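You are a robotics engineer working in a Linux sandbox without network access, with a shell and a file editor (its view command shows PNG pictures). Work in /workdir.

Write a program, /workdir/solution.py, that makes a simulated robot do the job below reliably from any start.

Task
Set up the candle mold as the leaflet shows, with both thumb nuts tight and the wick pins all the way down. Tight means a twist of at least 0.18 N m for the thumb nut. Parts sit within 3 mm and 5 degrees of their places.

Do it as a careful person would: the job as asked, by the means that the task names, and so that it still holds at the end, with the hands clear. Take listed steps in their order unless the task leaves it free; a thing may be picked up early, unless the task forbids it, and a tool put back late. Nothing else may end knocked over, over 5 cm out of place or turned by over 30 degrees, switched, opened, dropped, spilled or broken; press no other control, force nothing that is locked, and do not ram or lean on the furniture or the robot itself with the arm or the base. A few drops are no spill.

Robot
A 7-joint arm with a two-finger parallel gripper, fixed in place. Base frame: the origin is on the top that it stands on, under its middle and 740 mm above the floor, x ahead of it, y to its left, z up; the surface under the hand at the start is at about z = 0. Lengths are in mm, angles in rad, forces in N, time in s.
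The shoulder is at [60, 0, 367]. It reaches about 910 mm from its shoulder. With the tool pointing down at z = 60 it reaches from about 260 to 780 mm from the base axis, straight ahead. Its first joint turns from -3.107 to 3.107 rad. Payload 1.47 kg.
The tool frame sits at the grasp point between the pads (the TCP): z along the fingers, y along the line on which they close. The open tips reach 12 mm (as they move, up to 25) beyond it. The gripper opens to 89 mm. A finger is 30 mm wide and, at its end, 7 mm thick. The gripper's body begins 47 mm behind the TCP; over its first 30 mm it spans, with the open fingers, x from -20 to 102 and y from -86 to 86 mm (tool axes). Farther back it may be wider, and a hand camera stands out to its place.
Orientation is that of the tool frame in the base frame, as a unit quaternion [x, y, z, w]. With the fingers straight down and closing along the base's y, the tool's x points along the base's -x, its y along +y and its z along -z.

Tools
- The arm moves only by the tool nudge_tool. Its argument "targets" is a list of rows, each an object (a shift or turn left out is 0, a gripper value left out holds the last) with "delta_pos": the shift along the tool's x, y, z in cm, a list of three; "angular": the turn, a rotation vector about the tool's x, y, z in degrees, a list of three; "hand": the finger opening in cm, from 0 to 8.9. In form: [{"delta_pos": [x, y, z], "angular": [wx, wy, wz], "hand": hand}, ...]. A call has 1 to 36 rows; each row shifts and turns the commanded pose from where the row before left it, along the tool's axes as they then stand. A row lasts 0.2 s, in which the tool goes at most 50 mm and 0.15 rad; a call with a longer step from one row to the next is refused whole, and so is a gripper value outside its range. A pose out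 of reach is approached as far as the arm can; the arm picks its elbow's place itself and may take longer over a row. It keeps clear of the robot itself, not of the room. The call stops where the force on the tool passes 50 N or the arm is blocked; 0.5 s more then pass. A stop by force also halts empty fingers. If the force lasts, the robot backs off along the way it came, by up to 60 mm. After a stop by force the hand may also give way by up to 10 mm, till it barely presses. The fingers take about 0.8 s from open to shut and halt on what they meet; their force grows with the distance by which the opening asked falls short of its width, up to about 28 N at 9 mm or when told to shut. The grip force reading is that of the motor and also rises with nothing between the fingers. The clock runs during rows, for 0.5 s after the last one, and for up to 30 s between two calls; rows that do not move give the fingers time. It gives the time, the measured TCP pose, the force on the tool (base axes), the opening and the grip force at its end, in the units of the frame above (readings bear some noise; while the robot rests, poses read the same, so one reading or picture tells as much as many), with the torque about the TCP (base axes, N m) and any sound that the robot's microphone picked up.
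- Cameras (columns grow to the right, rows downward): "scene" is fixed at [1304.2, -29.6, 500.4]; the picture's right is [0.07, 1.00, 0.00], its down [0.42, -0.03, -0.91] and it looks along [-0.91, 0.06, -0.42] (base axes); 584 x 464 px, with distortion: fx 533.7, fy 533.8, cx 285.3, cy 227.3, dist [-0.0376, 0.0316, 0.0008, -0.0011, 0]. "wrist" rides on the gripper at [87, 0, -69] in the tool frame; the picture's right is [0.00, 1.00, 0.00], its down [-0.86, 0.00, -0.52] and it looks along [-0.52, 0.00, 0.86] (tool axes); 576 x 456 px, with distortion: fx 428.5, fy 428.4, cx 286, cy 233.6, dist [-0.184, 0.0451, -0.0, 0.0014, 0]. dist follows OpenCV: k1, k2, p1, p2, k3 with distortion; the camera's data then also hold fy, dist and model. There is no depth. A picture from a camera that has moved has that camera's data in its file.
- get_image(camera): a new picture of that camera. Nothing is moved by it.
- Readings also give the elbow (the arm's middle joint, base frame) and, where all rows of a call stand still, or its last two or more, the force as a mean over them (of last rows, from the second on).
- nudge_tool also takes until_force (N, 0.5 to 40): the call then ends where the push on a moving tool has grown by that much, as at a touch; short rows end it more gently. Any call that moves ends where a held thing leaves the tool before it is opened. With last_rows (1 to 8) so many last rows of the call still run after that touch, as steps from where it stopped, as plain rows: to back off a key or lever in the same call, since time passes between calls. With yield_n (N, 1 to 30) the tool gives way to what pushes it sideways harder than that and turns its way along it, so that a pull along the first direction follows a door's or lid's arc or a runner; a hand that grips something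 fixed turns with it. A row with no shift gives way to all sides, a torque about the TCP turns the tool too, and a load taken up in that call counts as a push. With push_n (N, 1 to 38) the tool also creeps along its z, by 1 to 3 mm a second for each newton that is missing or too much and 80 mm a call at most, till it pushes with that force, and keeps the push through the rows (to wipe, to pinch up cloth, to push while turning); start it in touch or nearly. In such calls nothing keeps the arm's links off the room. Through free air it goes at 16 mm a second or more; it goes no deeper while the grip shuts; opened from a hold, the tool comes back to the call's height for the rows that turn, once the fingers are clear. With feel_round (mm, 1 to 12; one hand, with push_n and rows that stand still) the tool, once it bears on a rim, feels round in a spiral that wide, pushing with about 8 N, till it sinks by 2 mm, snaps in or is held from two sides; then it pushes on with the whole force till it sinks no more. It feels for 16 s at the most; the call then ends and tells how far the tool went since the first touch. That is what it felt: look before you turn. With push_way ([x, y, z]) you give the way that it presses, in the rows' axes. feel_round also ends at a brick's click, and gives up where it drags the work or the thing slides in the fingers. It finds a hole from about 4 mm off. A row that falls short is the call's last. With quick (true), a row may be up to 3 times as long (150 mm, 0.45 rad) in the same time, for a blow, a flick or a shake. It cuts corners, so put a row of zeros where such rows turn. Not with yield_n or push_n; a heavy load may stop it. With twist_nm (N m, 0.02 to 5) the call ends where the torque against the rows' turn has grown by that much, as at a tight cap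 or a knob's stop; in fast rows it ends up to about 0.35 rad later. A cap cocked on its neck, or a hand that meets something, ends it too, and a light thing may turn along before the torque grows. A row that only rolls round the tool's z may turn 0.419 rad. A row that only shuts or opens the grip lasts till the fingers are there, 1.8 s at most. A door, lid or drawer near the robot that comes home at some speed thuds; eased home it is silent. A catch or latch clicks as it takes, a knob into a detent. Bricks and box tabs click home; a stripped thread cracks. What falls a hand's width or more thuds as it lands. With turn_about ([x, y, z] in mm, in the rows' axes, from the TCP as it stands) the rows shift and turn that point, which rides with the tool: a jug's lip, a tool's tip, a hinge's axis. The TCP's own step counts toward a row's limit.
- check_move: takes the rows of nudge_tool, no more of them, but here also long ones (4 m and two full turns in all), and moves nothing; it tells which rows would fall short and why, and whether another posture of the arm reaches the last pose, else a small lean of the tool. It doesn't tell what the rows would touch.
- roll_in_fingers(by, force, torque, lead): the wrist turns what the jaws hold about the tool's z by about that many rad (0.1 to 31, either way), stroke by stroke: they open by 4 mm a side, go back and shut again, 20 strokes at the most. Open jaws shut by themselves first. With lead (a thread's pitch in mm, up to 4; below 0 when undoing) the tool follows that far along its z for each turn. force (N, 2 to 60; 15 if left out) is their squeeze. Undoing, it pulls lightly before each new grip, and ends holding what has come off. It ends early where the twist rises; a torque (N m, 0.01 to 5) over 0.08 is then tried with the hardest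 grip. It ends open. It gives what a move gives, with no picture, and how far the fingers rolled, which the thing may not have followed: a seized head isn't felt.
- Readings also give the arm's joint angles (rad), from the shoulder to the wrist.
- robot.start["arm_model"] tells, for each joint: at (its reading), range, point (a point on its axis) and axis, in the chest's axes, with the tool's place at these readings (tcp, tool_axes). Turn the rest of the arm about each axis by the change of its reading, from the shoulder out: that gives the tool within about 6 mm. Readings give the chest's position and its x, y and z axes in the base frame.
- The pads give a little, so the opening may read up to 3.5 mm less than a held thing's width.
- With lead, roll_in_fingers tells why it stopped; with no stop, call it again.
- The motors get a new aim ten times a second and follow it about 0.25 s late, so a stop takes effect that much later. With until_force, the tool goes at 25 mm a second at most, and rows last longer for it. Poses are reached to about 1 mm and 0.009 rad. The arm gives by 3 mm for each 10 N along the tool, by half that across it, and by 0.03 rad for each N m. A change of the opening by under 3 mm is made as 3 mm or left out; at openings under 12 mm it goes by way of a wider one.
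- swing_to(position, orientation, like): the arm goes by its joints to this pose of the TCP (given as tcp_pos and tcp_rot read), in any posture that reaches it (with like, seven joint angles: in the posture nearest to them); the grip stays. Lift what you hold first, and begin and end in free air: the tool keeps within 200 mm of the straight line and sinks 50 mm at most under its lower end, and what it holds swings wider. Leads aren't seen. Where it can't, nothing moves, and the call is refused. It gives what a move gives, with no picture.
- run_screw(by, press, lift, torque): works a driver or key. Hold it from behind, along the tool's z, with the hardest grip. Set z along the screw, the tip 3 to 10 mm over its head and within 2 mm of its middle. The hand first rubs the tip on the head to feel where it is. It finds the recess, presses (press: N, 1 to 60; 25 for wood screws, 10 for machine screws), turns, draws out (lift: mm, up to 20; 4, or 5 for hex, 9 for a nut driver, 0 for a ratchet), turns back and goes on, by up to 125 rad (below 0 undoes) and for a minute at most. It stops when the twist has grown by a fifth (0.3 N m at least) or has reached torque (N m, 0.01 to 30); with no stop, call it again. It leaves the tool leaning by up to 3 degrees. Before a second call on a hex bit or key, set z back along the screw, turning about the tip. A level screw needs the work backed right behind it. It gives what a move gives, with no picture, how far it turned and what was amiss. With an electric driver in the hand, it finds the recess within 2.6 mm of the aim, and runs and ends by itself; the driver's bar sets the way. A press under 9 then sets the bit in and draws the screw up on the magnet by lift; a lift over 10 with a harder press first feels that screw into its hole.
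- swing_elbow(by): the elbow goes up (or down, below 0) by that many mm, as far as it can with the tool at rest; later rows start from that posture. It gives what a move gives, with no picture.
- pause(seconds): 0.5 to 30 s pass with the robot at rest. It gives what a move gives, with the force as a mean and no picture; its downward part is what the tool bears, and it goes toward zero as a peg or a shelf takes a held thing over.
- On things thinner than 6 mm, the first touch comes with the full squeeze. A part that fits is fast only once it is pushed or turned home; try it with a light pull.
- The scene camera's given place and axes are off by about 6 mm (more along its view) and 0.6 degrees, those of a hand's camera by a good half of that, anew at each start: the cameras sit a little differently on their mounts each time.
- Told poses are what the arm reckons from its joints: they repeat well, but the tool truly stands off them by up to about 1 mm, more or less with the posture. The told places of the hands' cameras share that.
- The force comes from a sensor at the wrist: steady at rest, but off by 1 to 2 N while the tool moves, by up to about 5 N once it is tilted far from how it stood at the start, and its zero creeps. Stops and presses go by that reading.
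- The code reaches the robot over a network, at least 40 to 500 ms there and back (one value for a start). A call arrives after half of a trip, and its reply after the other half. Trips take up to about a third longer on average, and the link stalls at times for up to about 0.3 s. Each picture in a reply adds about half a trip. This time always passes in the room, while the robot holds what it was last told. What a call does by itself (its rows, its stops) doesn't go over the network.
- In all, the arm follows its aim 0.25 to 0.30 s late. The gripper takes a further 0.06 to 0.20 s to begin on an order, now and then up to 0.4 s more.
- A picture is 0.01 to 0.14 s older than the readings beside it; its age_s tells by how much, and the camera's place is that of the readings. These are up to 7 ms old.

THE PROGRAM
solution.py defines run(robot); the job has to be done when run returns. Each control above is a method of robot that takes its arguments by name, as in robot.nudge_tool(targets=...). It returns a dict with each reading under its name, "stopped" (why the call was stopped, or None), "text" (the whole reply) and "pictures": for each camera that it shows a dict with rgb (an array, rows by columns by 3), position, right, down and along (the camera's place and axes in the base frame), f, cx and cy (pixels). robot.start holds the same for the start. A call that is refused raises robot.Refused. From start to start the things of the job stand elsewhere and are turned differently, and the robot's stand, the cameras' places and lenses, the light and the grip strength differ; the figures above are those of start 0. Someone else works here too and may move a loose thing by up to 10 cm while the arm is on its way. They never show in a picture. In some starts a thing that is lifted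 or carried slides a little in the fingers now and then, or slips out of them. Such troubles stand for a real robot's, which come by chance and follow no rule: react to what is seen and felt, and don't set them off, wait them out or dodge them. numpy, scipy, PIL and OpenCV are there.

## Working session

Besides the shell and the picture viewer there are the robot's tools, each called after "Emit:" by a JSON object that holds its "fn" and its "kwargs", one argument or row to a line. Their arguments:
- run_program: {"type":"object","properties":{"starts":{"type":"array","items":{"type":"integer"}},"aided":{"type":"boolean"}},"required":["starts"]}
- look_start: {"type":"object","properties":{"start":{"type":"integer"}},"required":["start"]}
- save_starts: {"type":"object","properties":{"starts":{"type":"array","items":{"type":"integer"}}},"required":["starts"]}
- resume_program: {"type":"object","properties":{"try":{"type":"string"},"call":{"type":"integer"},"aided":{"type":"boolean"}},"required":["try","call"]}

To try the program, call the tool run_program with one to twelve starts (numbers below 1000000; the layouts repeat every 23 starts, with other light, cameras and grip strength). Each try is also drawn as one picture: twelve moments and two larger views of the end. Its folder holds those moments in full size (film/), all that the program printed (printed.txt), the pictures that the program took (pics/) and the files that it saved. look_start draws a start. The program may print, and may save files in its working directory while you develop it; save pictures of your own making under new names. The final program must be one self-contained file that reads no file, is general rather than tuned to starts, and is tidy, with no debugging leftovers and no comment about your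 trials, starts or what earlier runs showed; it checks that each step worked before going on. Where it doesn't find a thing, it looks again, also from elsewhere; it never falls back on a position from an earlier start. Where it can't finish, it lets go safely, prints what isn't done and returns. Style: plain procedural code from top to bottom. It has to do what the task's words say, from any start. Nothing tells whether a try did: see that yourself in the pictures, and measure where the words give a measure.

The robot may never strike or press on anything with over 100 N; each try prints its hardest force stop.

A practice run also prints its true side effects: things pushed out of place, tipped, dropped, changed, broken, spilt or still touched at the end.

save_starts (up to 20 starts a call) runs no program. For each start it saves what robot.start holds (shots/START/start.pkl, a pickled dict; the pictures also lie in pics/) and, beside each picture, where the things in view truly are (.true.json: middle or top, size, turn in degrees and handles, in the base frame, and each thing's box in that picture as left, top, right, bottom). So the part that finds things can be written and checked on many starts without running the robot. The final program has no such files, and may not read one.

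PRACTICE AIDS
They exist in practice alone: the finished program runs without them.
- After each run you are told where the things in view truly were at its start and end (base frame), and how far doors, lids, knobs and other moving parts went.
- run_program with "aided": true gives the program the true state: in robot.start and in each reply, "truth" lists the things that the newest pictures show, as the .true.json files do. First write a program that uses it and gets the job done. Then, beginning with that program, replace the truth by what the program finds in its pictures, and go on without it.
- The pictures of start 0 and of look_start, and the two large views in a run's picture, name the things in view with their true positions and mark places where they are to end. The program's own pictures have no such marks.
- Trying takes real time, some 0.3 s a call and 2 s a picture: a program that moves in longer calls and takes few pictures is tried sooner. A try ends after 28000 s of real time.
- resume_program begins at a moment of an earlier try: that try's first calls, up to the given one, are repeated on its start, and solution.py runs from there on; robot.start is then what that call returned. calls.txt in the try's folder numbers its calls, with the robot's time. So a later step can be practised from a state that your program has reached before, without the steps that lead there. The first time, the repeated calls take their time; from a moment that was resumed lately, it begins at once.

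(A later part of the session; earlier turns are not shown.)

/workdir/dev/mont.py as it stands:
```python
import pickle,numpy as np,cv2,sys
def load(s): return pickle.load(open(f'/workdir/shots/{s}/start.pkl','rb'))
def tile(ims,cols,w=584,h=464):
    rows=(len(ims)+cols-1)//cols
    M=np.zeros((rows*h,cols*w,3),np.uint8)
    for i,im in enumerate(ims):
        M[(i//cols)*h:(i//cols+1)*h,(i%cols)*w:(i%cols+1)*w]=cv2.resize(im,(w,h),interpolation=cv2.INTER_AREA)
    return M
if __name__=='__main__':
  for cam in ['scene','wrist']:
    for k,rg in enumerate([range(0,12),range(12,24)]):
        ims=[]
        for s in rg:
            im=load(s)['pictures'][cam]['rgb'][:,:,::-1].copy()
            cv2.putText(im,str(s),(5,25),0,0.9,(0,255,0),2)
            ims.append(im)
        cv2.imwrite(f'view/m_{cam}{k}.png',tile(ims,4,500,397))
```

View /workdir/view/leaf1.png

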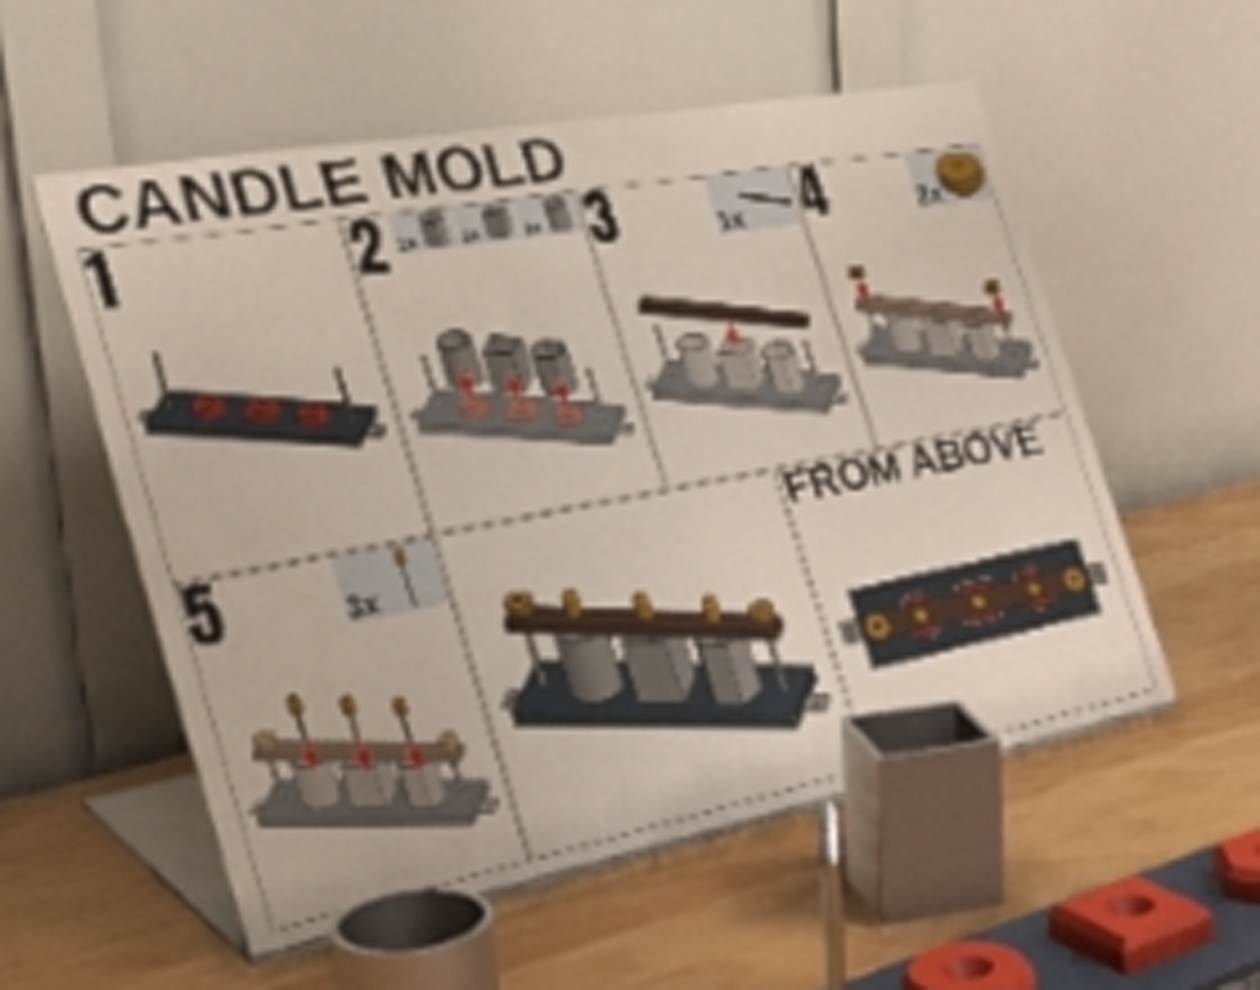

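```bash
cd /workdir && cat > dev/base.py <<'E'
import numpy as np, pickle, time
from scipy.spatial.transform import Rotation as Rot
def down(yaw):
    return Rot.from_euler('z',yaw).as_matrix()@np.diag([-1.,1,-1])
class A:
    pass
def mk(robot):
    a=A(); a.r=robot; a.last=robot.start; a.p=np.array(robot.start['tcp_pos']); a.R=Rot.from_quat(robot.start['tcp_rot']).as_matrix(); a.log=[]
    return a
def show(r,tag=''):
    print(tag,'t',r['time_s'],'p',r['tcp_pos'],'q',r['tcp_rot'],'F',r['ft_force'],'T',r['ft_torque'],'w',r['grip_width'],'g',r['gripper_force'],'j',r['joint angles'],'stop',r['stopped'],list(r.get('pictures',{})))
def rows_to(p0,R0,p,R,hand=None,step=45,ang=0.14):
    rv=Rot.from_matrix(R0.T@R).as_rotvec()
    n=int(max(1,np.ceil(np.linalg.norm(p-p0)/step),np.ceil(np.linalg.norm(rv)/ang)))
    rows=[];Rc=R0
    for i in range(n):
        row={'delta_pos':(Rc.T@(p-p0)/n/10).tolist(),'angular':np.degrees(rv/n).tolist()}
        if hand is not None: row['hand']=hand/10
        rows.append(row); Rc=Rc@Rot.from_rotvec(rv/n).as_matrix()
    return rows
def upd(a,r):
    a.last=r; a.p=np.array(r['tcp_pos']); a.R=Rot.from_quat(r['tcp_rot']).as_matrix(); a.log.append(r); return r
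def move(a,p,R=None,hand=None,step=45,**k):
    R=a.R if R is None else R
    rows=rows_to(a.p,a.R,np.array(p,float),R,hand,step)
    r=a.r.nudge_tool(targets=rows,**k); upd(a,r); show(r,f'move {np.round(p,1)}'); return r
def swing(a,p,R,like=None):
    k={} if like is None else {'like':like}
    r=a.r.swing_to(position=list(map(float,p)),orientation=Rot.from_matrix(R).as_quat().tolist(),**k); upd(a,r); show(r,f'swing {np.round(p,1)}'); return r
def pic(a,cam='wrist'):
    r=a.r.get_image(camera=cam); a.log.append(r); return r
E
cat dev/base.py > solution.py; cat >> solution.py <<'E'
def run(robot):
    a=mk(robot)
    print(robot.start.keys()); print(robot.start.get('truth'))
    t0=time.time()
    r=move(a,a.p+[0,50,0]); print(r['text']); print(r.keys(), time.time()-t0)
    r=pic(a); print(r['text']); print(r.keys(), time.time()-t0)
    c=np.array([470,130,0.])
    r=swing(a,c+[0,0,250],down(np.pi),[0.3,0,0,1.9,0,1.2,0.3]); print(r['text'])
    pic(a)
    for yaw in [np.pi,np.pi/2,-np.pi/2]:
        R=down(yaw)
        if yaw<0: move(a,c+[0,0,220],down(np.pi))
        for off,h in [(0,220),(-100,150),(0,150),(100,150)]:
            aim=c+[off,0,30]
            p=aim+R[:,0]*((h+69-30)*0.6-87); p[2]=h
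            r=move(a,p,R)
            if not r.get('pictures'): pic(a)
    print(time.time()-t0)
    pickle.dump(a.log,open('log.pkl','wb'))
E
```

```text
(no output)
```

Emit:
{"fn": "run_program", "kwargs": {
  "starts": [0],
  "aided": true
}}

```text
start 0: the program ran to its end; ended at 31 s after 29 calls; force stops 0; side effects: none; picture: runs/004_start0/film.png
truly, at the start (base frame, mm): round mold tube middle [322.0, -67.0, 33.0], turned -163.0 degrees; square mold tube middle [425.0, 230.0, 33.0], turned 89.0 degrees; hexagonal mold tube middle [233.0, 160.0, 33.0], turned 136.0 degrees; wick bridge middle [531.0, -125.0, 7.0], turned 142.0 degrees; wick pin middle [697.0, 134.0, 59.0], turned 0.0 degrees; wick pin middle [749.0, 133.0, 59.0], turned 0.0 degrees; wick pin middle [802.0, 134.0, 59.0], turned 0.0 degrees; thumb nut middle [764.0, -38.0, 8.0], turned 48.0 degrees; thumb nut middle [623.0, 46.0, 8.0], turned -53.0 degrees
truly, at the end (base frame, mm): round mold tube middle [322.0, -67.0, 33.0], turned -163.0 degrees; square mold tube middle [425.0, 230.0, 33.0], turned 89.0 degrees; hexagonal mold tube middle [233.0, 160.0, 33.0], turned 136.0 degrees; wick bridge middle [531.0, -125.0, 7.0], turned 142.0 degrees; wick pin middle [697.0, 134.0, 59.0], turned 0.0 degrees; wick pin middle [749.0, 133.0, 59.0], turned 0.0 degrees; wick pin middle [802.0, 134.0, 59.0], turned 0.0 degrees; thumb nut middle [764.0, -38.0, 8.0], turned 48.0 degrees; thumb nut middle [623.0, 46.0, 8.0], turned -53.0 degrees; leaflet middle [414.0, 398.0, 133.0], turned 7.0 degrees
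0.271] stop None []
move [396.4 130.  150. ] t 7.8 p [395.9, 130.6, 150.1] q [1.0, 0.0, 0.003, 0.002] F [0.1, -0.1, -0.2] T [0.01, 0.02, 0.0] w 88.8 g 0.1 j [0.26, -0.003, 0.112, 2.646, -0.01, 0.496, 0.382] stop None []
move [496.4 130.  150. ] t 9.4 p [496.2, 129.4, 149.2] q [1.0, 0.0, -0.003, -0.003] F [0.1, -0.3, -0.1] T [0.05, 0.0, 0.0] w 88.8 g 0.0 j [0.286, 0.255, -0.002, 2.293, 0.014, 0.599, 0.274] stop None []
move [596.4 130.  150. ] t 11.1 p [596.3, 129.4, 150.0] q [1.0, -0.001, 0.0, 0.002] F [-0.1, 0.0, 0.2] T [0.0, -0.01, 0.0] w 88.8 g 0.1 j [0.253, 0.506, -0.016, 1.895, 0.005, 0.74, 0.236] stop None []
move [470.   61.6 220. ] t 14.5 p [470.0, 62.1, 219.9] q [-0.707, 0.707, 0.002, 0.001] F [0.2, -0.2, 0.3] T [0.02, 0.02, 0.0] w 88.8 g 0.0 j [0.393, -0.021, -0.243, 2.4, -0.003, 0.764, 1.723] stop None []
move [370.  103.6 150. ] t 16.1 p [369.8, 103.4, 149.9] q [0.708, -0.706, 0.001, 0.0] F [0.0, 0.0, -0.2] T [0.01, 0.01, 0.0] w 88.8 g 0.1 j [0.452, -0.103, -0.136, 2.759, -0.035, 0.483, 1.918] stop None []
move [470.  103.6 150. ] t 17.7 p [470.9, 103.1, 150.0] q [-0.707, 0.707, 0.001, -0.001] F [-0.1, -0.1, 0.0] T [0.01, -0.01, 0.0] w 88.8 g 0.0 j [0.408, 0.173, -0.159, 2.414, 0.052, 0.559, 1.777] stop None []
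move [570.  103.6 150. ] t 19.3 p [569.9, 103.5, 149.8] q [-0.707, 0.707, 0.001, -0.001] F [0.4, 0.1, 0.3] T [-0.02, 0.05, 0.0] w 88.8 g 0.0 j [0.349, 0.428, -0.155, 2.032, 0.099, 0.691, 1.702] stop None []
move [470. 130. 220.] t 22.6 p [468.7, 130.6, 219.6] q [1.0, 0.001, 0.004, 0.0] F [-0.1, 0.0, 0.1] T [0.0, -0.02, 0.0] w 88.8 g 0.0 j [0.264, 0.019, 0.047, 2.356, -0.005, 0.757, 0.311] stop None []
move [470.  198.4 220. ] t 25.8 p [470.5, 198.4, 219.3] q [0.708, 0.706, -0.003, 0.001] F [-0.3, -0.1, 0.7] T [0.02, -0.05, -0.01] w 88.8 g 0.1 j [0.284, 0.108, 0.169, 2.244, -0.03, 0.794, -1.094] stop None []
move [370.  156.4 150. ] t 27.4 p [369.8, 156.9, 149.2] q [0.71, 0.705, 0.003, 0.001] F [0.0, -0.3, -0.1] T [0.04, 0.01, 0.01] w 88.8 g 0.0 j [0.29, -0.04, 0.182, 2.693, 0.017, 0.482, -1.108] stop None []
move [470.  156.4 150. ] t 29.1 p [470.8, 156.3, 149.8] q [0.707, 0.708, -0.001, -0.004] F [-0.1, -0.1, -0.2] T [0.02, -0.02, 0.0] w 88.8 g 0.1 j [0.232, 0.216, 0.129, 2.353, -0.04, 0.579, -1.182] stop None []
move [570.  156.4 150. ] t 30.6 p [570.5, 157.0, 149.5] q [0.706, 0.708, -0.003, 0.002] F [-0.1, -0.1, 0.1] T [0.02, -0.04, 0.01] w 88.8 g 0.0 j [0.206, 0.463, 0.099, 1.972, -0.077, 0.716, -1.22] stop None []
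40.14175248146057
```

```bash
cd /workdir && ls runs/004_start0 runs/004_start0/pics && head -c 6000 runs/004_start0/printed.txt | cut -c1-400; cat runs/004_start0/calls.txt | head -8 | cut -c1-300
```

```text
runs/004_start0:
calls.txt
film
film.png
log.pkl
pics
printed.txt
solution.py

runs/004_start0/pics:
000_scene.json
000_scene.png
000_wrist.json
000_wrist.png
002_wrist.json
002_wrist.png
004_wrist.json
004_wrist.png
007_wrist.json
007_wrist.png
009_wrist.json
009_wrist.png
011_wrist.json
011_wrist.png
014_wrist.json
014_wrist.png
016_wrist.json
016_wrist.png
018_wrist.json
018_wrist.png
021_wrist.json
021_wrist.png
023_wrist.json
023_wrist.png
027_wrist.json
027_wrist.png
029_wrist.json
029_wrist.png
032_wrist.json
032_wrist.png
034_wrist.json
034_wrist.png
dict_keys(['stopped', 'text', 'time_s', 'tcp_pos', 'tcp_rot', 'ft_force', 'ft_torque', 'grip_width', 'gripper_force', 'joint angles', 'elbow', 'chest position', 'chest axes', 'truth', 'pictures', 'arm_model'])
[{'name': 'round mold tube', 'centre': [322.0, -67.0, 33.0], 'size': [50.0, 50.0, 66.0], 'yaw': -163.0, 'tilt': 0, 'foot_top_z': [0.0, 66.0]}, {'name': 'square mold tube', 'centre': [425.0, 230.0, 33.0], 'size': [47.0, 47.0, 66.0], 'yaw': 89.0, 'tilt': 0, 'foot_top_z': [0.0, 66.0]}, {'name': 'hexagonal mold tube', 'centre': [233.0, 160.0, 33.0], 'size': [57.0, 49.0, 66.0], 'yaw': 136.0, 'tilt': 0,
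move [459.1  -9.9 351.3] t 1.1 p [459.1, -9.6, 351.3] q [0.0, 1.0, -0.001, 0.0] F [-0.2, -0.3, -0.1] T [0.05, -0.03, 0.01] w 88.8 g 0.1 j [-1.573, -0.963, 1.121, 2.162, 0.831, 1.548, 2.412] stop None []
time_s: 1.1
tcp_pos: [459.1, -9.6, 351.3]
tcp_rot: [0.0, 1.0, -0.001, 0.0]
ft_force: [-0.2, -0.3, -0.1]
ft_torque: [0.05, -0.03, 0.01]
grip_width: 88.8
gripper_force: 0.1
joint angles: [-1.573, -0.963, 1.121, 2.162, 0.831, 1.548, 2.412]
elbow: [108.1, 226.9, 553.0]
joints allow a turn about the tool's z of: [0.873, -6.109]
chest position: [-0.1, -0.0, 366.9]
chest axes: [[1.0, 0.0, 0.0], [0.0, 1.0, 0.0], [0.0, 0.0, 1.0]]
dict_keys(['stopped', 'text', 'time_s', 'tcp_pos', 'tcp_rot', 'ft_force', 'ft_torque', 'grip_width', 'gripper_force', 'joint angles', 'elbow', "joints allow a turn about the tool's z of", 'chest position', 'chest axes', 'truth', 'pictures']) 0.9907364845275879
taken
dict_keys(['stopped', 'text', 'taken', 'truth', 'pictures']) 2.2115917205810547
swing [470. 130. 250.] t 4.6 p [469.6, 130.3, 250.3] q [1.0, 0.001, 0.0, 0.003] F [0.1, 0.0, 0.2] T [0.0, 0.01, 0.0] w 88.8 g 0.0 j [0.232, -0.03, 0.079, 2.309, -0.002, 0.862, 0.309] stop None []
time_s: 4.6
tcp_pos: [469.6, 130.3, 250.3]
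tcp_rot: [1.0, 0.001, 0.0, 0.003]
ft_force: [0.1, 0.0, 0.2]
ft_torque: [0.0, 0.01, 0.0]
grip_width: 88.8
gripper_force: 0.0
joint angles: [0.232, -0.03, 0.079, 2.309, -0.002, 0.862, 0.309]
elbow: [101.9, 13.8, 661.0]
chest position: [-0.1, -0.0, 366.9]
chest axes: [[1.0, 0.0, 0.0], [0.0, 1.0, 0.0], [0.0, 0.0, 1.0]]
move [538.4 130.  220. ] t 6.0 p [539.6, 129.9, 219.8] q [1.0, 0.0, 0.0, -0.003] F [0.1, -0.1, 0.2] T [0.01, -0.01, 0.01] w 88.8 g 0.1 j [0.206, 0.222, 0.059, 2.093, -0.01, 0.824, 0.271] stop None []
move [396.4 130.  150. ] t 7.8 p [395.9, 130.6, 150.1] q [1.0, 0.0, 0.003, 0.002] F [0.1, -0.1, -0.2] T [0.01, 0.02, 0.0] w 88.8 g 0.1 j [0.26, -0.003, 0.112, 2.646, -0.01, 0.496, 0.382] stop None []
move [496.4 130.  150. ] t 9.4 p [496.2, 129.4, 149.2] q [1.0, 0.0, -0.003, -0.003] F [0.1, -0.3, -0.1] T [0.05, 0.0, 0.0] w 88.8 g 0.0 j [0.286, 0.255, -0.002, 2.293, 0.014, 0.599, 0.274] stop None []
move [596.4 130.  150. ] t 11.1 p [596.3, 129.4, 150.0] q [1.0, -0.001, 0.0, 0.002] F [-0.1, 0.0, 0.2] T [0.0, -0.01, 0.0] w 88.8 g 0.1 j [0.253, 0.506, -0.016, 1.895, 0.005, 0.74, 0.236] stop None []
move [470.   61.6 220. ] t 14.5 p [470.0, 62.1, 219.9] q [-0.707, 0.707, 0.002, 0.001] F [0.2, -0.2, 0.3] T [0.02, 0.02, 0.0] w 88.8 g 0.0 j [0.393, -0.021, -0.243, 2.4, -0.003, 0.764, 1.723] stop None []
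move [370.  103.6 150. ] t 16.1 p [369.8, 103.4, 149.9] q [0.708, -0.706, 0.001, 0.0] F [0.0, 0.0, -0.2] T [0.01, 0.01, 0.0] w 88.8 g 0.1 j [0.452, -0.103, -0.136, 2.759, -0.035, 0.483, 1.918] stop None []
move [470.  103.6 150. ] t 17.7 p [470.9, 103.1, 150.0] q [-0.707, 0.707, 0.001, -0.001] F [-0.1, -0.1, 0.0] T [0.01, -0.01, 0.0] w 88.8 g 0.0 j [0.408, 0.173, -0.159, 2.414, 0.052, 0.559, 1.777] stop None []
move [570.  103.6 150. ] t 19.3 p [569.9, 103.5, 149.8] q [-0.707, 0.707, 0.001, -0.001] F [0.4, 0.1, 0.3] T [-0.02, 0.05, 0.0] w 88.8 g 0.0 j [0.349, 0.428, -0.155, 2.032, 0.099, 0.691, 1.702] stop None []
move [470. 130. 220.] t 22.6 p [468.7, 130.6, 219.6] q [1.0, 0.001, 0.004, 0.0] F [-0.1, 0.0, 0.1] T [0.0, -0.02, 0.0] w 88.8 g 0.0 j [0.264, 0.019, 0.047, 2.356, -0.005, 0.757, 0.311] stop None []
move [470.  198.4 220. ] t 25.8 p [470.5, 198.4, 219.3] q [0.708, 0.706, -0.003, 0.001] F [-0.3, -0.1, 0.7] T [0.02, -0.05, -0.01] w 88.8 g 0.1 j [0.284, 0.108, 0.169, 2.244, -0.03, 0.794, -1.094] stop None []
move [370.  156.4 150. ] t 27.4 p [369.8, 156.9, 149.2] q [0.71, 0.705, 0.003, 0.001] F [0.0, -0.3, -0.1] T [0.04, 0.01, 0.01] w 88.8 g 0.0 j [0.29, -0.04, 0.182, 2.693, 0.017, 0.482, -1.108] stop None []
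move [470.  156.4 150. ] t 29.1 p [470.8, 156.3, 149.8] q [0.707, 0.708, -0.001, -0.004] F [-0.1, -0.1, -0.2] T [0.02, -0.02, 0.0] w 88.8 g 0.1 j [0.232, 0.216, 0.129, 2.353, -0.04, 0.579, -1.182] stop None []
move [570.  156.4 150. ] t 30.6 p [570.5, 157.0, 149.5] q [0.706, 0.708, -0.003, 0.002] F [-0.1, -0.1, 0.1] T [0.02, -0.04, 0.01] w 88.8 g 0.0 j [0.206, 0.463, 0.099, 1.972, -0.077, 0.716, -1.22] stop None []
40.14175248146057
1 1.1 s nudge_tool
2 1.2 s get_image
3 4.6 s swing_to
4 4.8 s get_image
5 6.0 s nudge_tool
6 6.2 s get_image
7 7.8 s nudge_tool
8 7.9 s get_image
```

View /workdir/runs/004_start0/film.png

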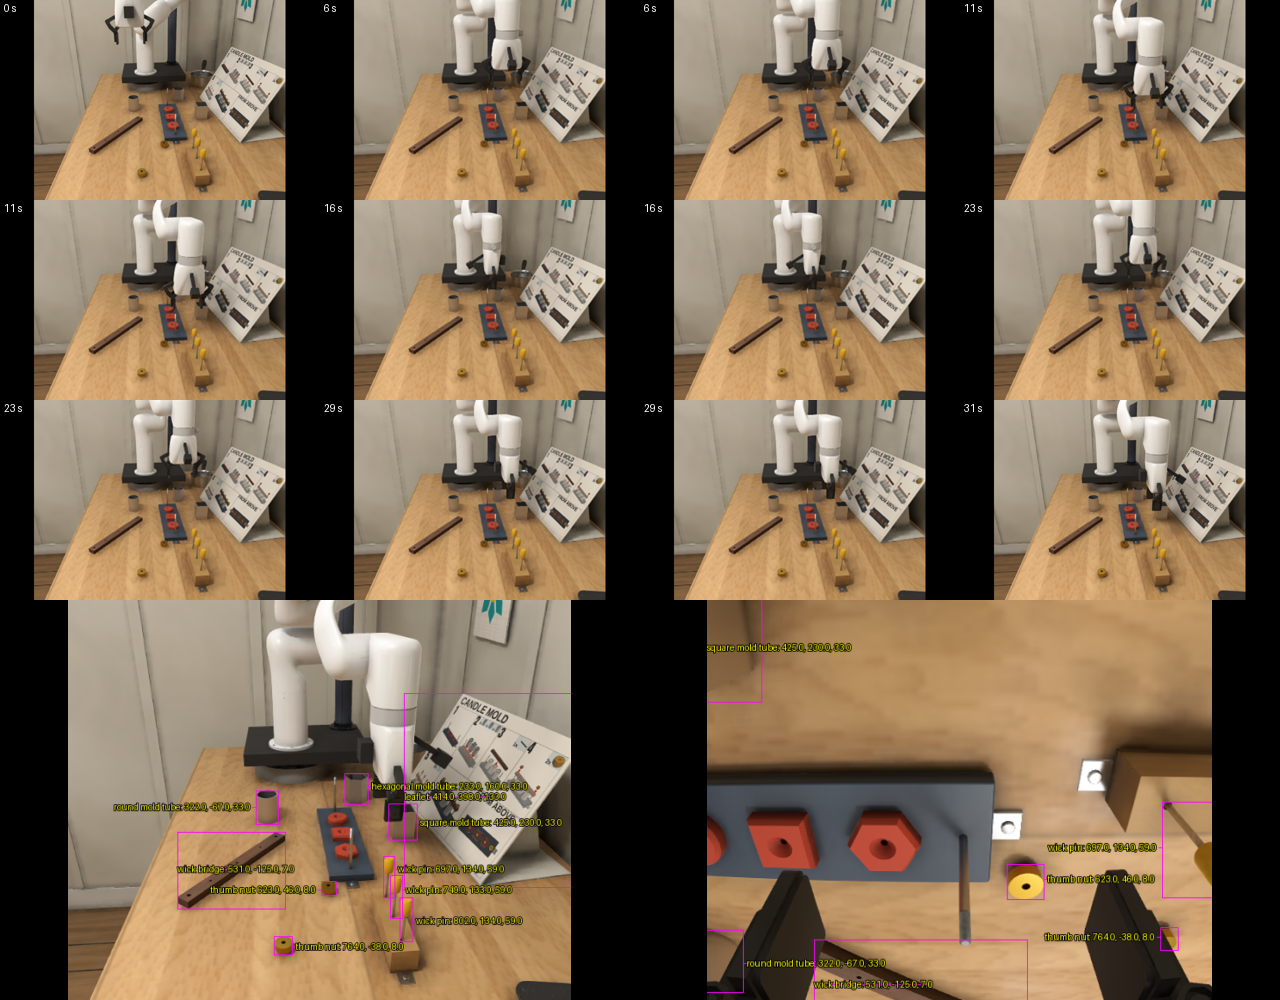

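```bash
cd /workdir && cat > dev/sheet.py <<'E'
import sys,glob,cv2,os
sys.path.insert(0,'/workdir/dev')
from mont import tile
d=sys.argv[1]; fs=sorted(glob.glob(d+'/pics/*_wrist.png'))
if len(sys.argv)>2:
    a,b=int(sys.argv[2]),int(sys.argv[3]); fs=fs[a:b]
cols=int(sys.argv[4]) if len(sys.argv)>4 else 3
ims=[]
for f in fs:
    im=cv2.imread(f); cv2.putText(im,os.path.basename(f)[:-10],(5,22),0,0.7,(0,255,0),2); ims.append(im)
w=576 if cols<=3 else 1900//cols
cv2.imwrite('/workdir/view/sheet.png',tile(ims,cols,w,int(w*456/576)))
print(len(fs))
E
python3 dev/sheet.py runs/004_start0 3 15
```

```text
12
```

View /workdir/view/sheet.png

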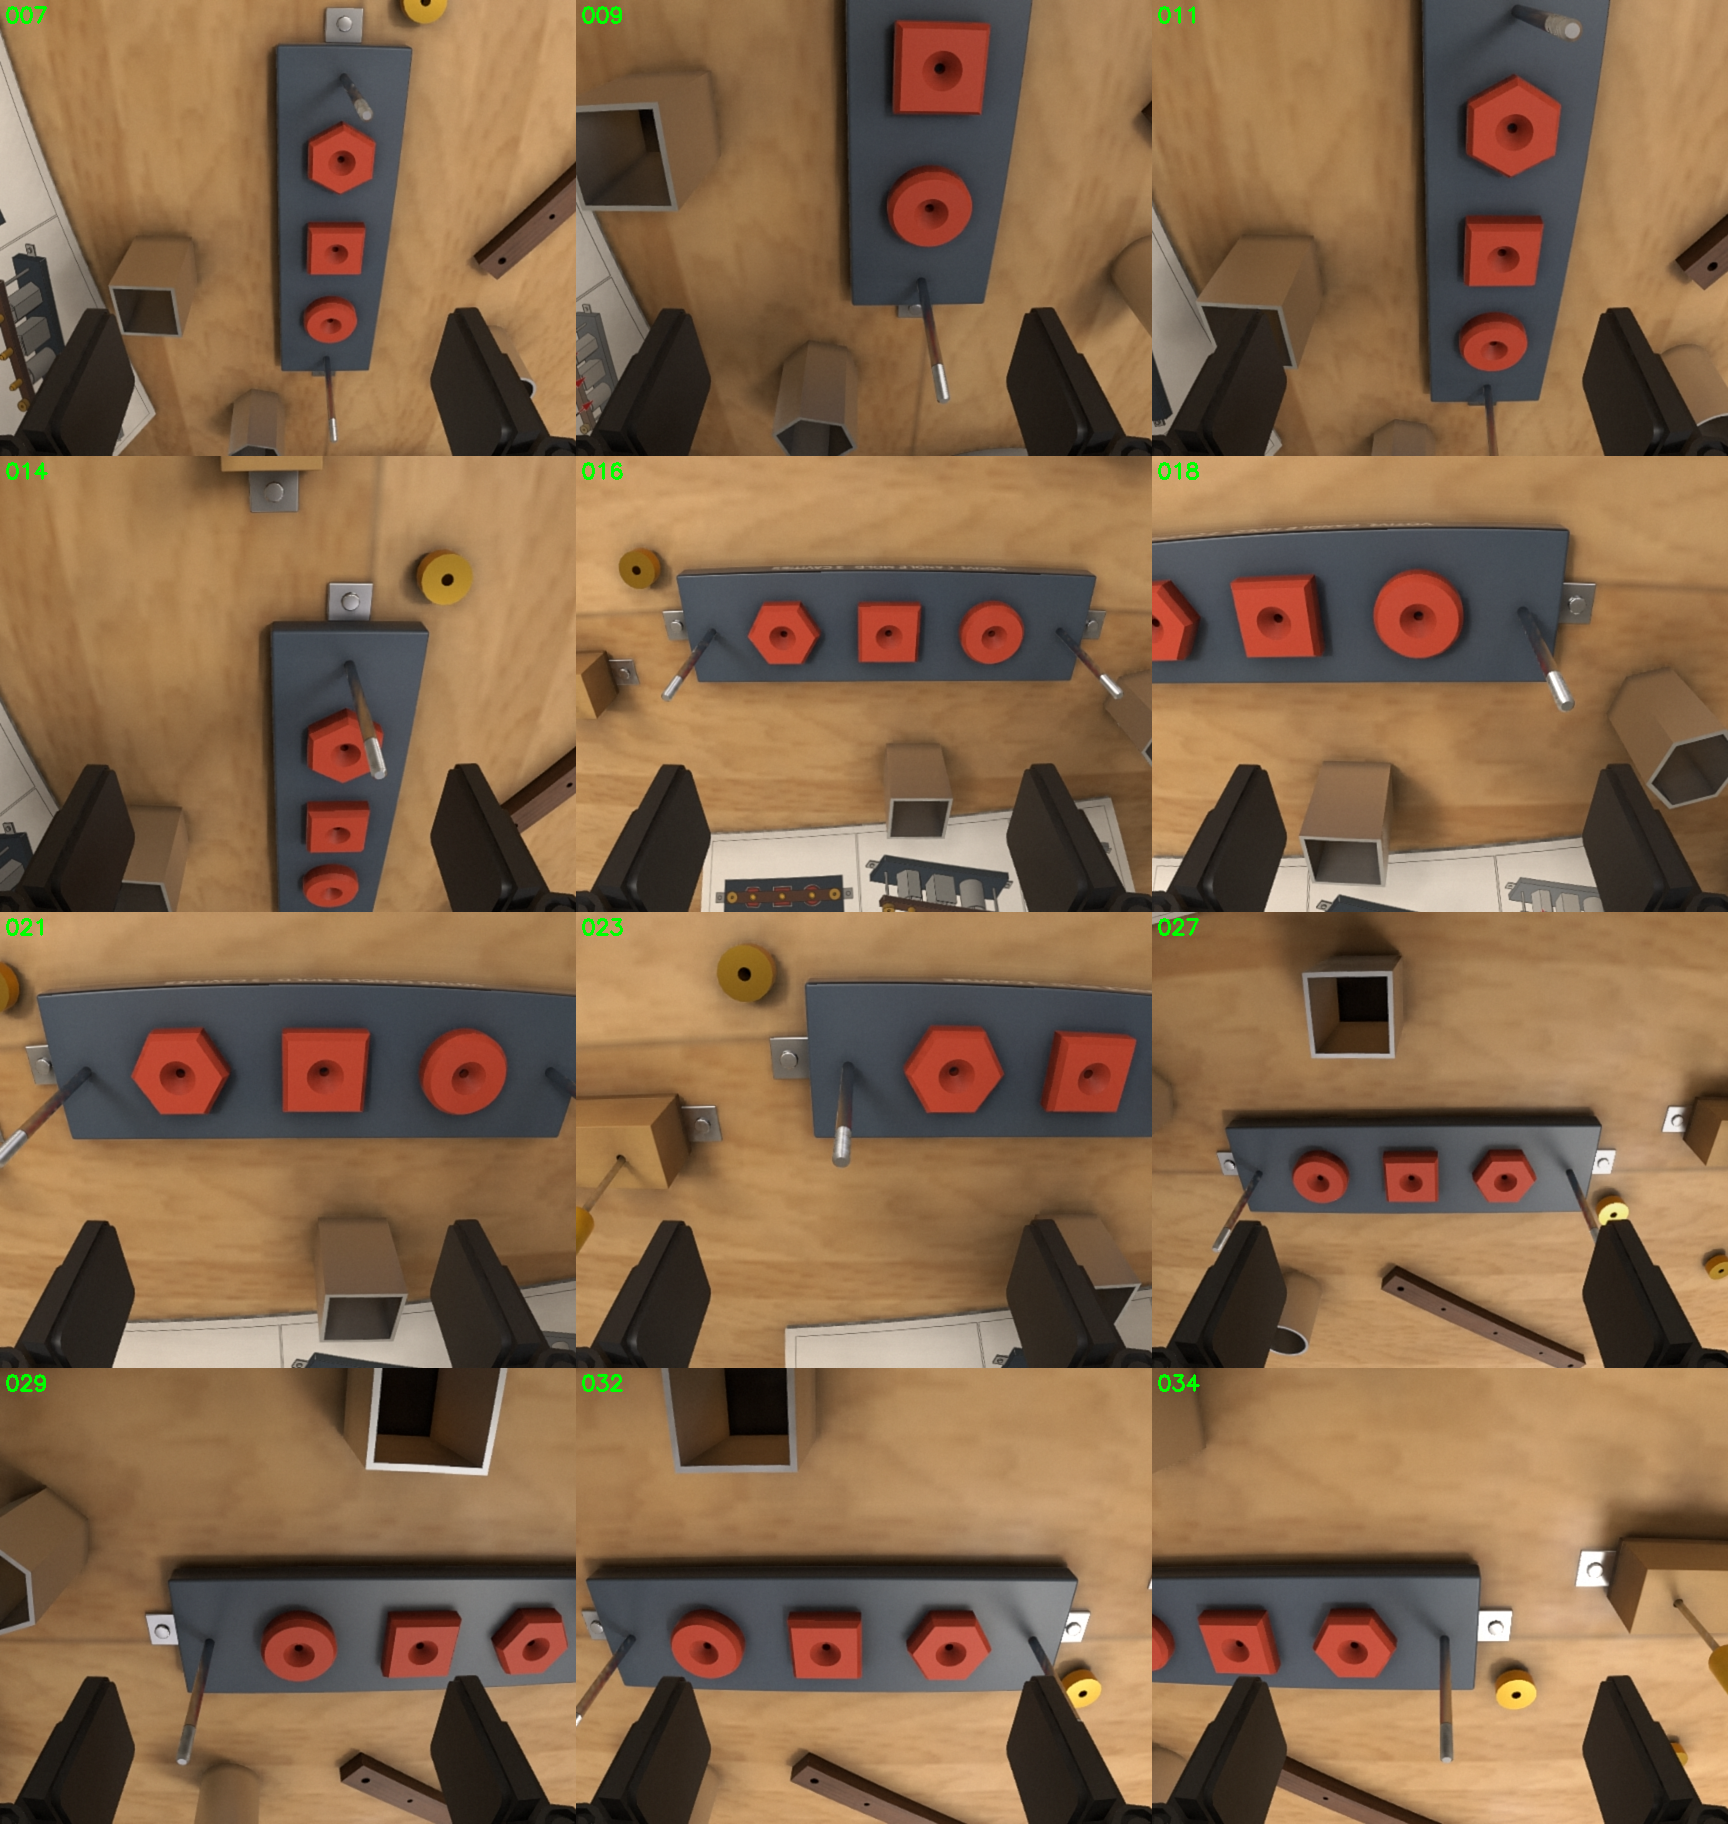

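```bash
cd /workdir && cat > dev/zoom.py <<'E'
import sys,cv2,numpy as np
def zoom(specs,out='/workdir/view/zoom.png',k=5,cols=2):
    ims=[]
    for f,x0,y0,w,h in specs:
        im=cv2.imread(f) if isinstance(f,str) else f
        c=np.zeros((h,w,3),np.uint8); s=im[max(y0,0):y0+h,max(x0,0):x0+w]; c[max(-y0,0):max(-y0,0)+s.shape[0],max(-x0,0):max(-x0,0)+s.shape[1]]=s
        c=cv2.resize(c,None,fx=k,fy=k,interpolation=cv2.INTER_CUBIC)
        for x in range((x0//20+1)*20,x0+w,20):
            X=int((x-x0+.5)*k); cv2.line(c,(X,0),(X,8),(0,255,0),1); cv2.putText(c,str(x),(X-12,20),0,0.4,(0,255,0),1)
        for y in range((y0//20+1)*20,y0+h,20):
            Y=int((y-y0+.5)*k); cv2.line(c,(0,Y),(8,Y),(0,255,0),1); cv2.putText(c,str(y),(10,Y+4),0,0.4,(0,255,0),1)
        ims.append(c)
    H=max(i.shape[0] for i in ims);W=max(i.shape[1] for i in ims)
    rows=(len(ims)+cols-1)//cols
    M=np.zeros((rows*H,cols*W,3),np.uint8)
    for i,im in enumerate(ims): M[(i//cols)*H:(i//cols)*H+im.shape[0],(i%cols)*W:(i%cols)*W+im.shape[1]]=im
    cv2.imwrite(out,M)
E
python3 -c "
import sys;sys.path.insert(0,'dev')
from zoom import *
d='runs/004_start0/pics/'
zoom([(d+'011_wrist.png',290,0,170,190),(d+'023_wrist.png',130,20,170,240),(d+'018_wrist.png',200,100,240,170),(d+'034_wrist.png',150,230,240,180)],k=4)"
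```

```text
(no output)
```

View /workdir/view/zoom.png

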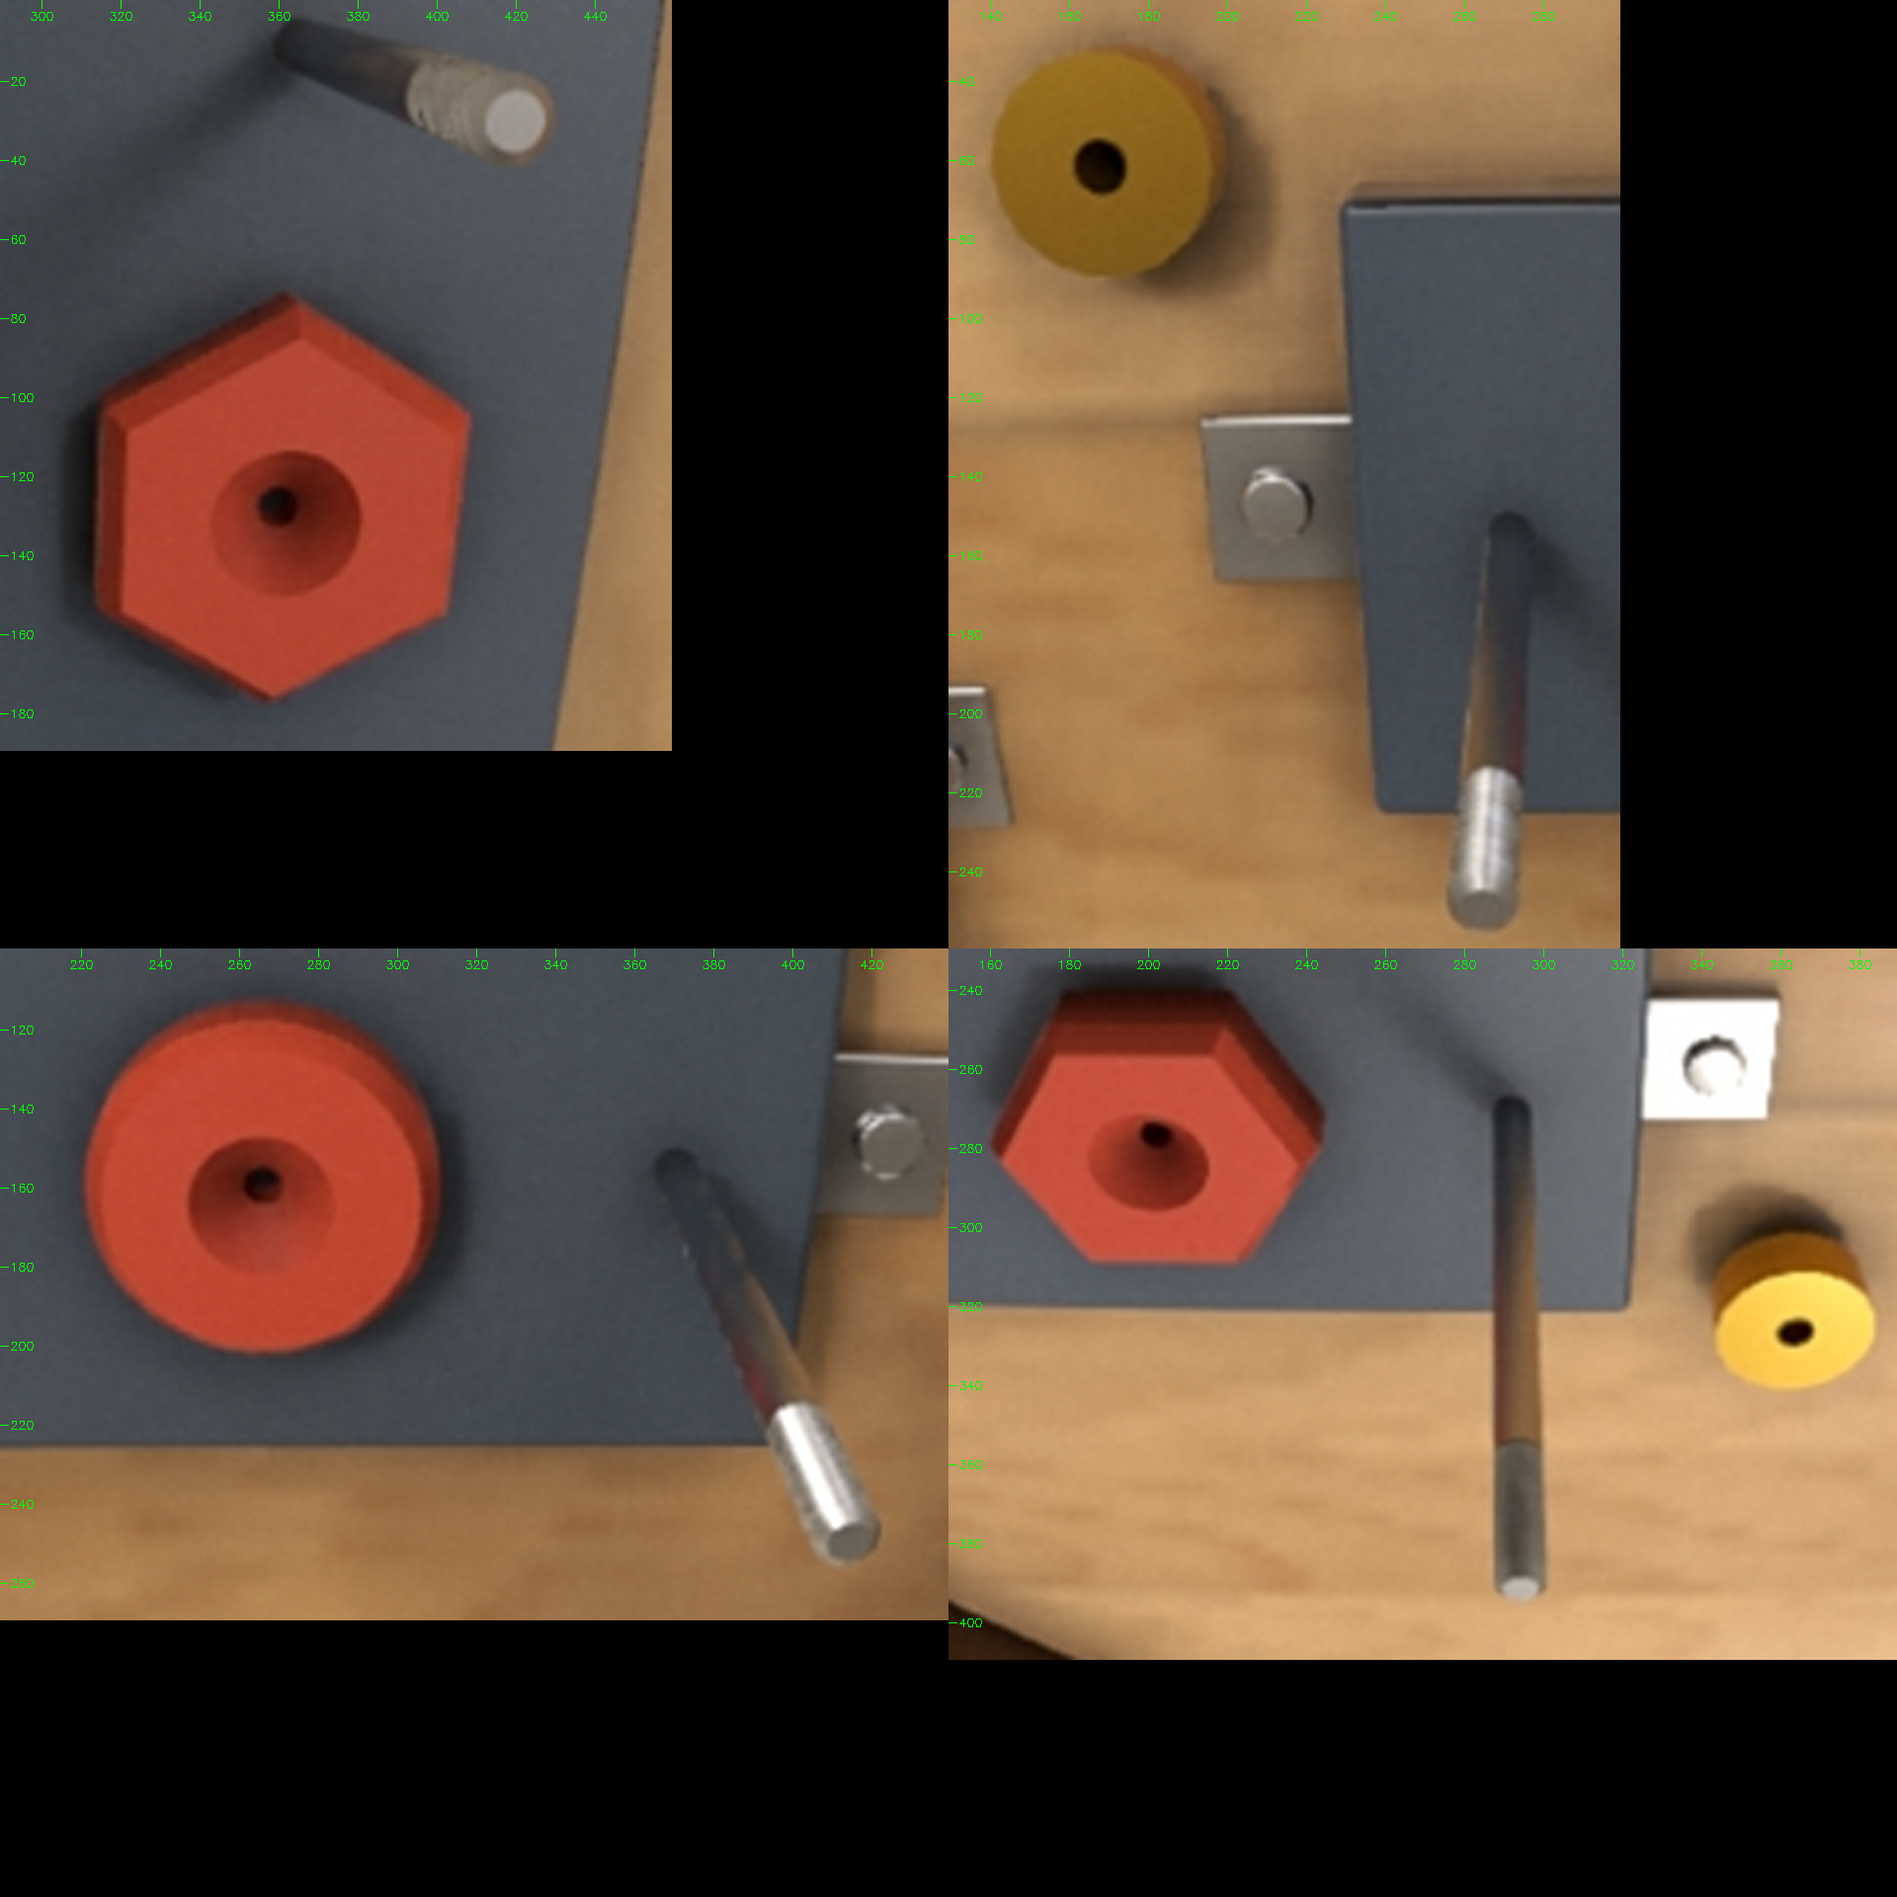

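```bash
cd /workdir && cat > dev/cam.py <<'E'
import numpy as np, cv2, pickle, json, glob
from scipy.spatial.transform import Rotation as Rot
from scipy.optimize import least_squares
from scipy.ndimage import map_coordinates
def loadpic(f):
    j=json.load(open(f[:-4]+'.json')); j['rgb']=cv2.imread(f)[:,:,::-1].copy(); return j
def view(p,cal=np.zeros(6)):
    R=np.array([p['right'],p['down'],p['along']],float).T
    U,_,Vt=np.linalg.svd(R); R=U@Vt
    return dict(rgb=p['rgb'],pos=np.array(p['position'],float)+R@cal[:3],R=R@Rot.from_rotvec(cal[3:6]).as_matrix(),K=np.array([[p['f'],0,p['cx']],[0,p['fy'],p['cy']],[0,0,1.]]),dist=np.array(p['dist'],float))
def proj(v,P):
    c=(np.asarray(P,float)-v['pos'])@v['R']; x=c[...,0]/c[...,2]; y=c[...,1]/c[...,2]; r=x*x+y*y
    k1,k2,p1,p2,k3=v['dist']; g=1+r*(k1+r*(k2+r*k3))
    K=v['K']
    return np.stack([K[0,0]*(x*g+2*p1*x*y+p2*(r+2*x*x))+K[0,2],K[1,1]*(y*g+p1*(r+2*y*y)+2*p2*x*y)+K[1,2]],-1)
def rays(v,uv):
    n=cv2.undistortPointsIter(np.asarray(uv,float).reshape(-1,1,2),v['K'],v['dist'],None,None,(3,30,1e-9)).reshape(-1,2)
    return np.c_[n,np.ones(len(n))]@v['R'].T
def plane(v,uv,z):
    d=rays(v,uv); return v['pos']+d*((z-v['pos'][2])/d[:,2])[:,None]
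def tri(vs,uvs):
    A=np.zeros((3,3));b=np.zeros(3)
    for v,uv in zip(vs,uvs):
        d=rays(v,uv)[0]; d/=np.linalg.norm(d); M=np.eye(3)-np.outer(d,d); A+=M; b+=M@v['pos']
    return np.linalg.solve(A,b)
def ortho(v,c,yaw,z,w,h,res):
    X,Y=np.meshgrid((np.arange(w)-(w-1)/2)*res,-(np.arange(h)-(h-1)/2)*res)
    P=np.stack([c[0]+X*np.cos(yaw)-Y*np.sin(yaw),c[1]+X*np.sin(yaw)+Y*np.cos(yaw),X*0+z],-1)
    uv=proj(v,P).astype(np.float32); return cv2.remap(v['rgb'],uv[...,0],uv[...,1],cv2.INTER_CUBIC)
E
cat > dev/ba0.py <<'E'
import sys;sys.path.insert(0,'/workdir/dev')
from cam import *
d='/workdir/runs/004_start0/'
log=pickle.load(open(d+'log.pkl','rb'))
prev=None
for r in log:
    if 'tcp_pos' in r: prev=r
    else:
        p=r['pictures']['wrist']; R=Rot.from_quat(prev['tcp_rot']).as_matrix()
        v=view(p); print(np.round(R.T@(v['pos']-prev['tcp_pos']),2),np.round((R.T@v['R'])[:,2],4),np.round((R.T@v['R'])[:,0],4),p['age_s'])
P={n:loadpic(d+f'pics/{n:03d}_wrist.png') for n in [7,9,11,14,16,18,21,23,27,29,32,34]}
V={n:view(p) for n,p in P.items()}
print('stud hex',tri([V[11],V[23],V[34]],[(419.5,30),(264.5,249),(294,391.3)]))
print('stud hex foot',tri([V[11],V[23],V[34]],[(364,11),(271,155),(292,271)]))
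print('stud round',tri([V[18],V[9],V[29]],[(414.5,249),(367,398),(182,393)]))
print('hex top',tri([V[11],V[34]],[(361.5,131.5),(200,283.5)]))
print('hex hole',tri([V[11],V[34]],[(359.5,127),(202,276)]))
print('nut',tri([V[23],V[34]],[(167.5,61.3),(363.5,326)]))
print('corner',tri([V[23],V[34]],[(238,224.5),(326,208)]))
E
python3 dev/ba0.py
```

```text
[ 87.1   -0.84 -69.9 ] [-5.166e-01  7.000e-04  8.562e-01] [ 1.2e-03  1.0e+00 -1.0e-04] 0.047
[ 86.3    1.19 -70.29] [-0.5172 -0.0014  0.8559] [-0.0011  1.      0.001 ] 0.028
[ 85.5    0.58 -69.7 ] [-0.5165  0.0014  0.8563] [ 3.0e-04  1.0e+00 -1.5e-03] 0.038
[ 85.42   0.58 -69.39] [-0.5197  0.001   0.8543] [ 5.e-04  1.e+00 -8.e-04] 0.026
[ 86.18   0.78 -70.42] [-0.5174  0.0018  0.8557] [ 6.0e-04  1.0e+00 -1.8e-03] 0.034
[ 85.9    0.61 -69.8 ] [-0.518   0.0021  0.8554] [ 0.0014  1.     -0.0016] 0.029
[ 87.4    0.2  -70.07] [-0.5147  0.0024  0.8573] [ 0.0012  1.     -0.0021] 0.049
[ 87.7    0.35 -70.18] [-5.163e-01  5.000e-04  8.564e-01] [-0.001   1.     -0.0012] 0.02
[ 87.6   0.9 -69.8] [-5.157e-01 -7.000e-04  8.568e-01] [8.0e-04 1.0e+00 1.3e-03] 0.041
[ 87.1   0.7 -69.6] [-5.155e-01 -5.000e-04  8.569e-01] [4.e-04 1.e+00 8.e-04] 0.029
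[ 8.581e+01 -4.000e-02 -7.009e+01] [-5.174e-01 -7.000e-04  8.558e-01] [-0.0013  1.     -0.    ] 0.037
[ 86.    -0.41 -70.16] [-0.5184 -0.0018  0.8551] [9.0e-04 1.0e+00 2.6e-03] 0.035
[ 86.2   -0.77 -69.63] [-0.5194  0.0011  0.8546] [ 1.3e-03  1.0e+00 -5.0e-04] 0.04
[ 85.81  -0.96 -70.51] [-5.182e-01  7.000e-04  8.553e-01] [ 8.e-04  1.e+00 -4.e-04] 0.051
stud hex [574.21096025  93.21087185 102.65054663]
stud hex foot [574.39631676  93.43945775  16.45867331]
stud round [325.41816602  93.39301465 102.06532457]
hex top [521.85871505  94.62517096  31.42349493]
hex hole [521.78122292  94.47909058  24.29931312]
nut [622.52566154  45.76503074  14.73246929]
corner [593.33808118 133.54283846  14.73689567]
```

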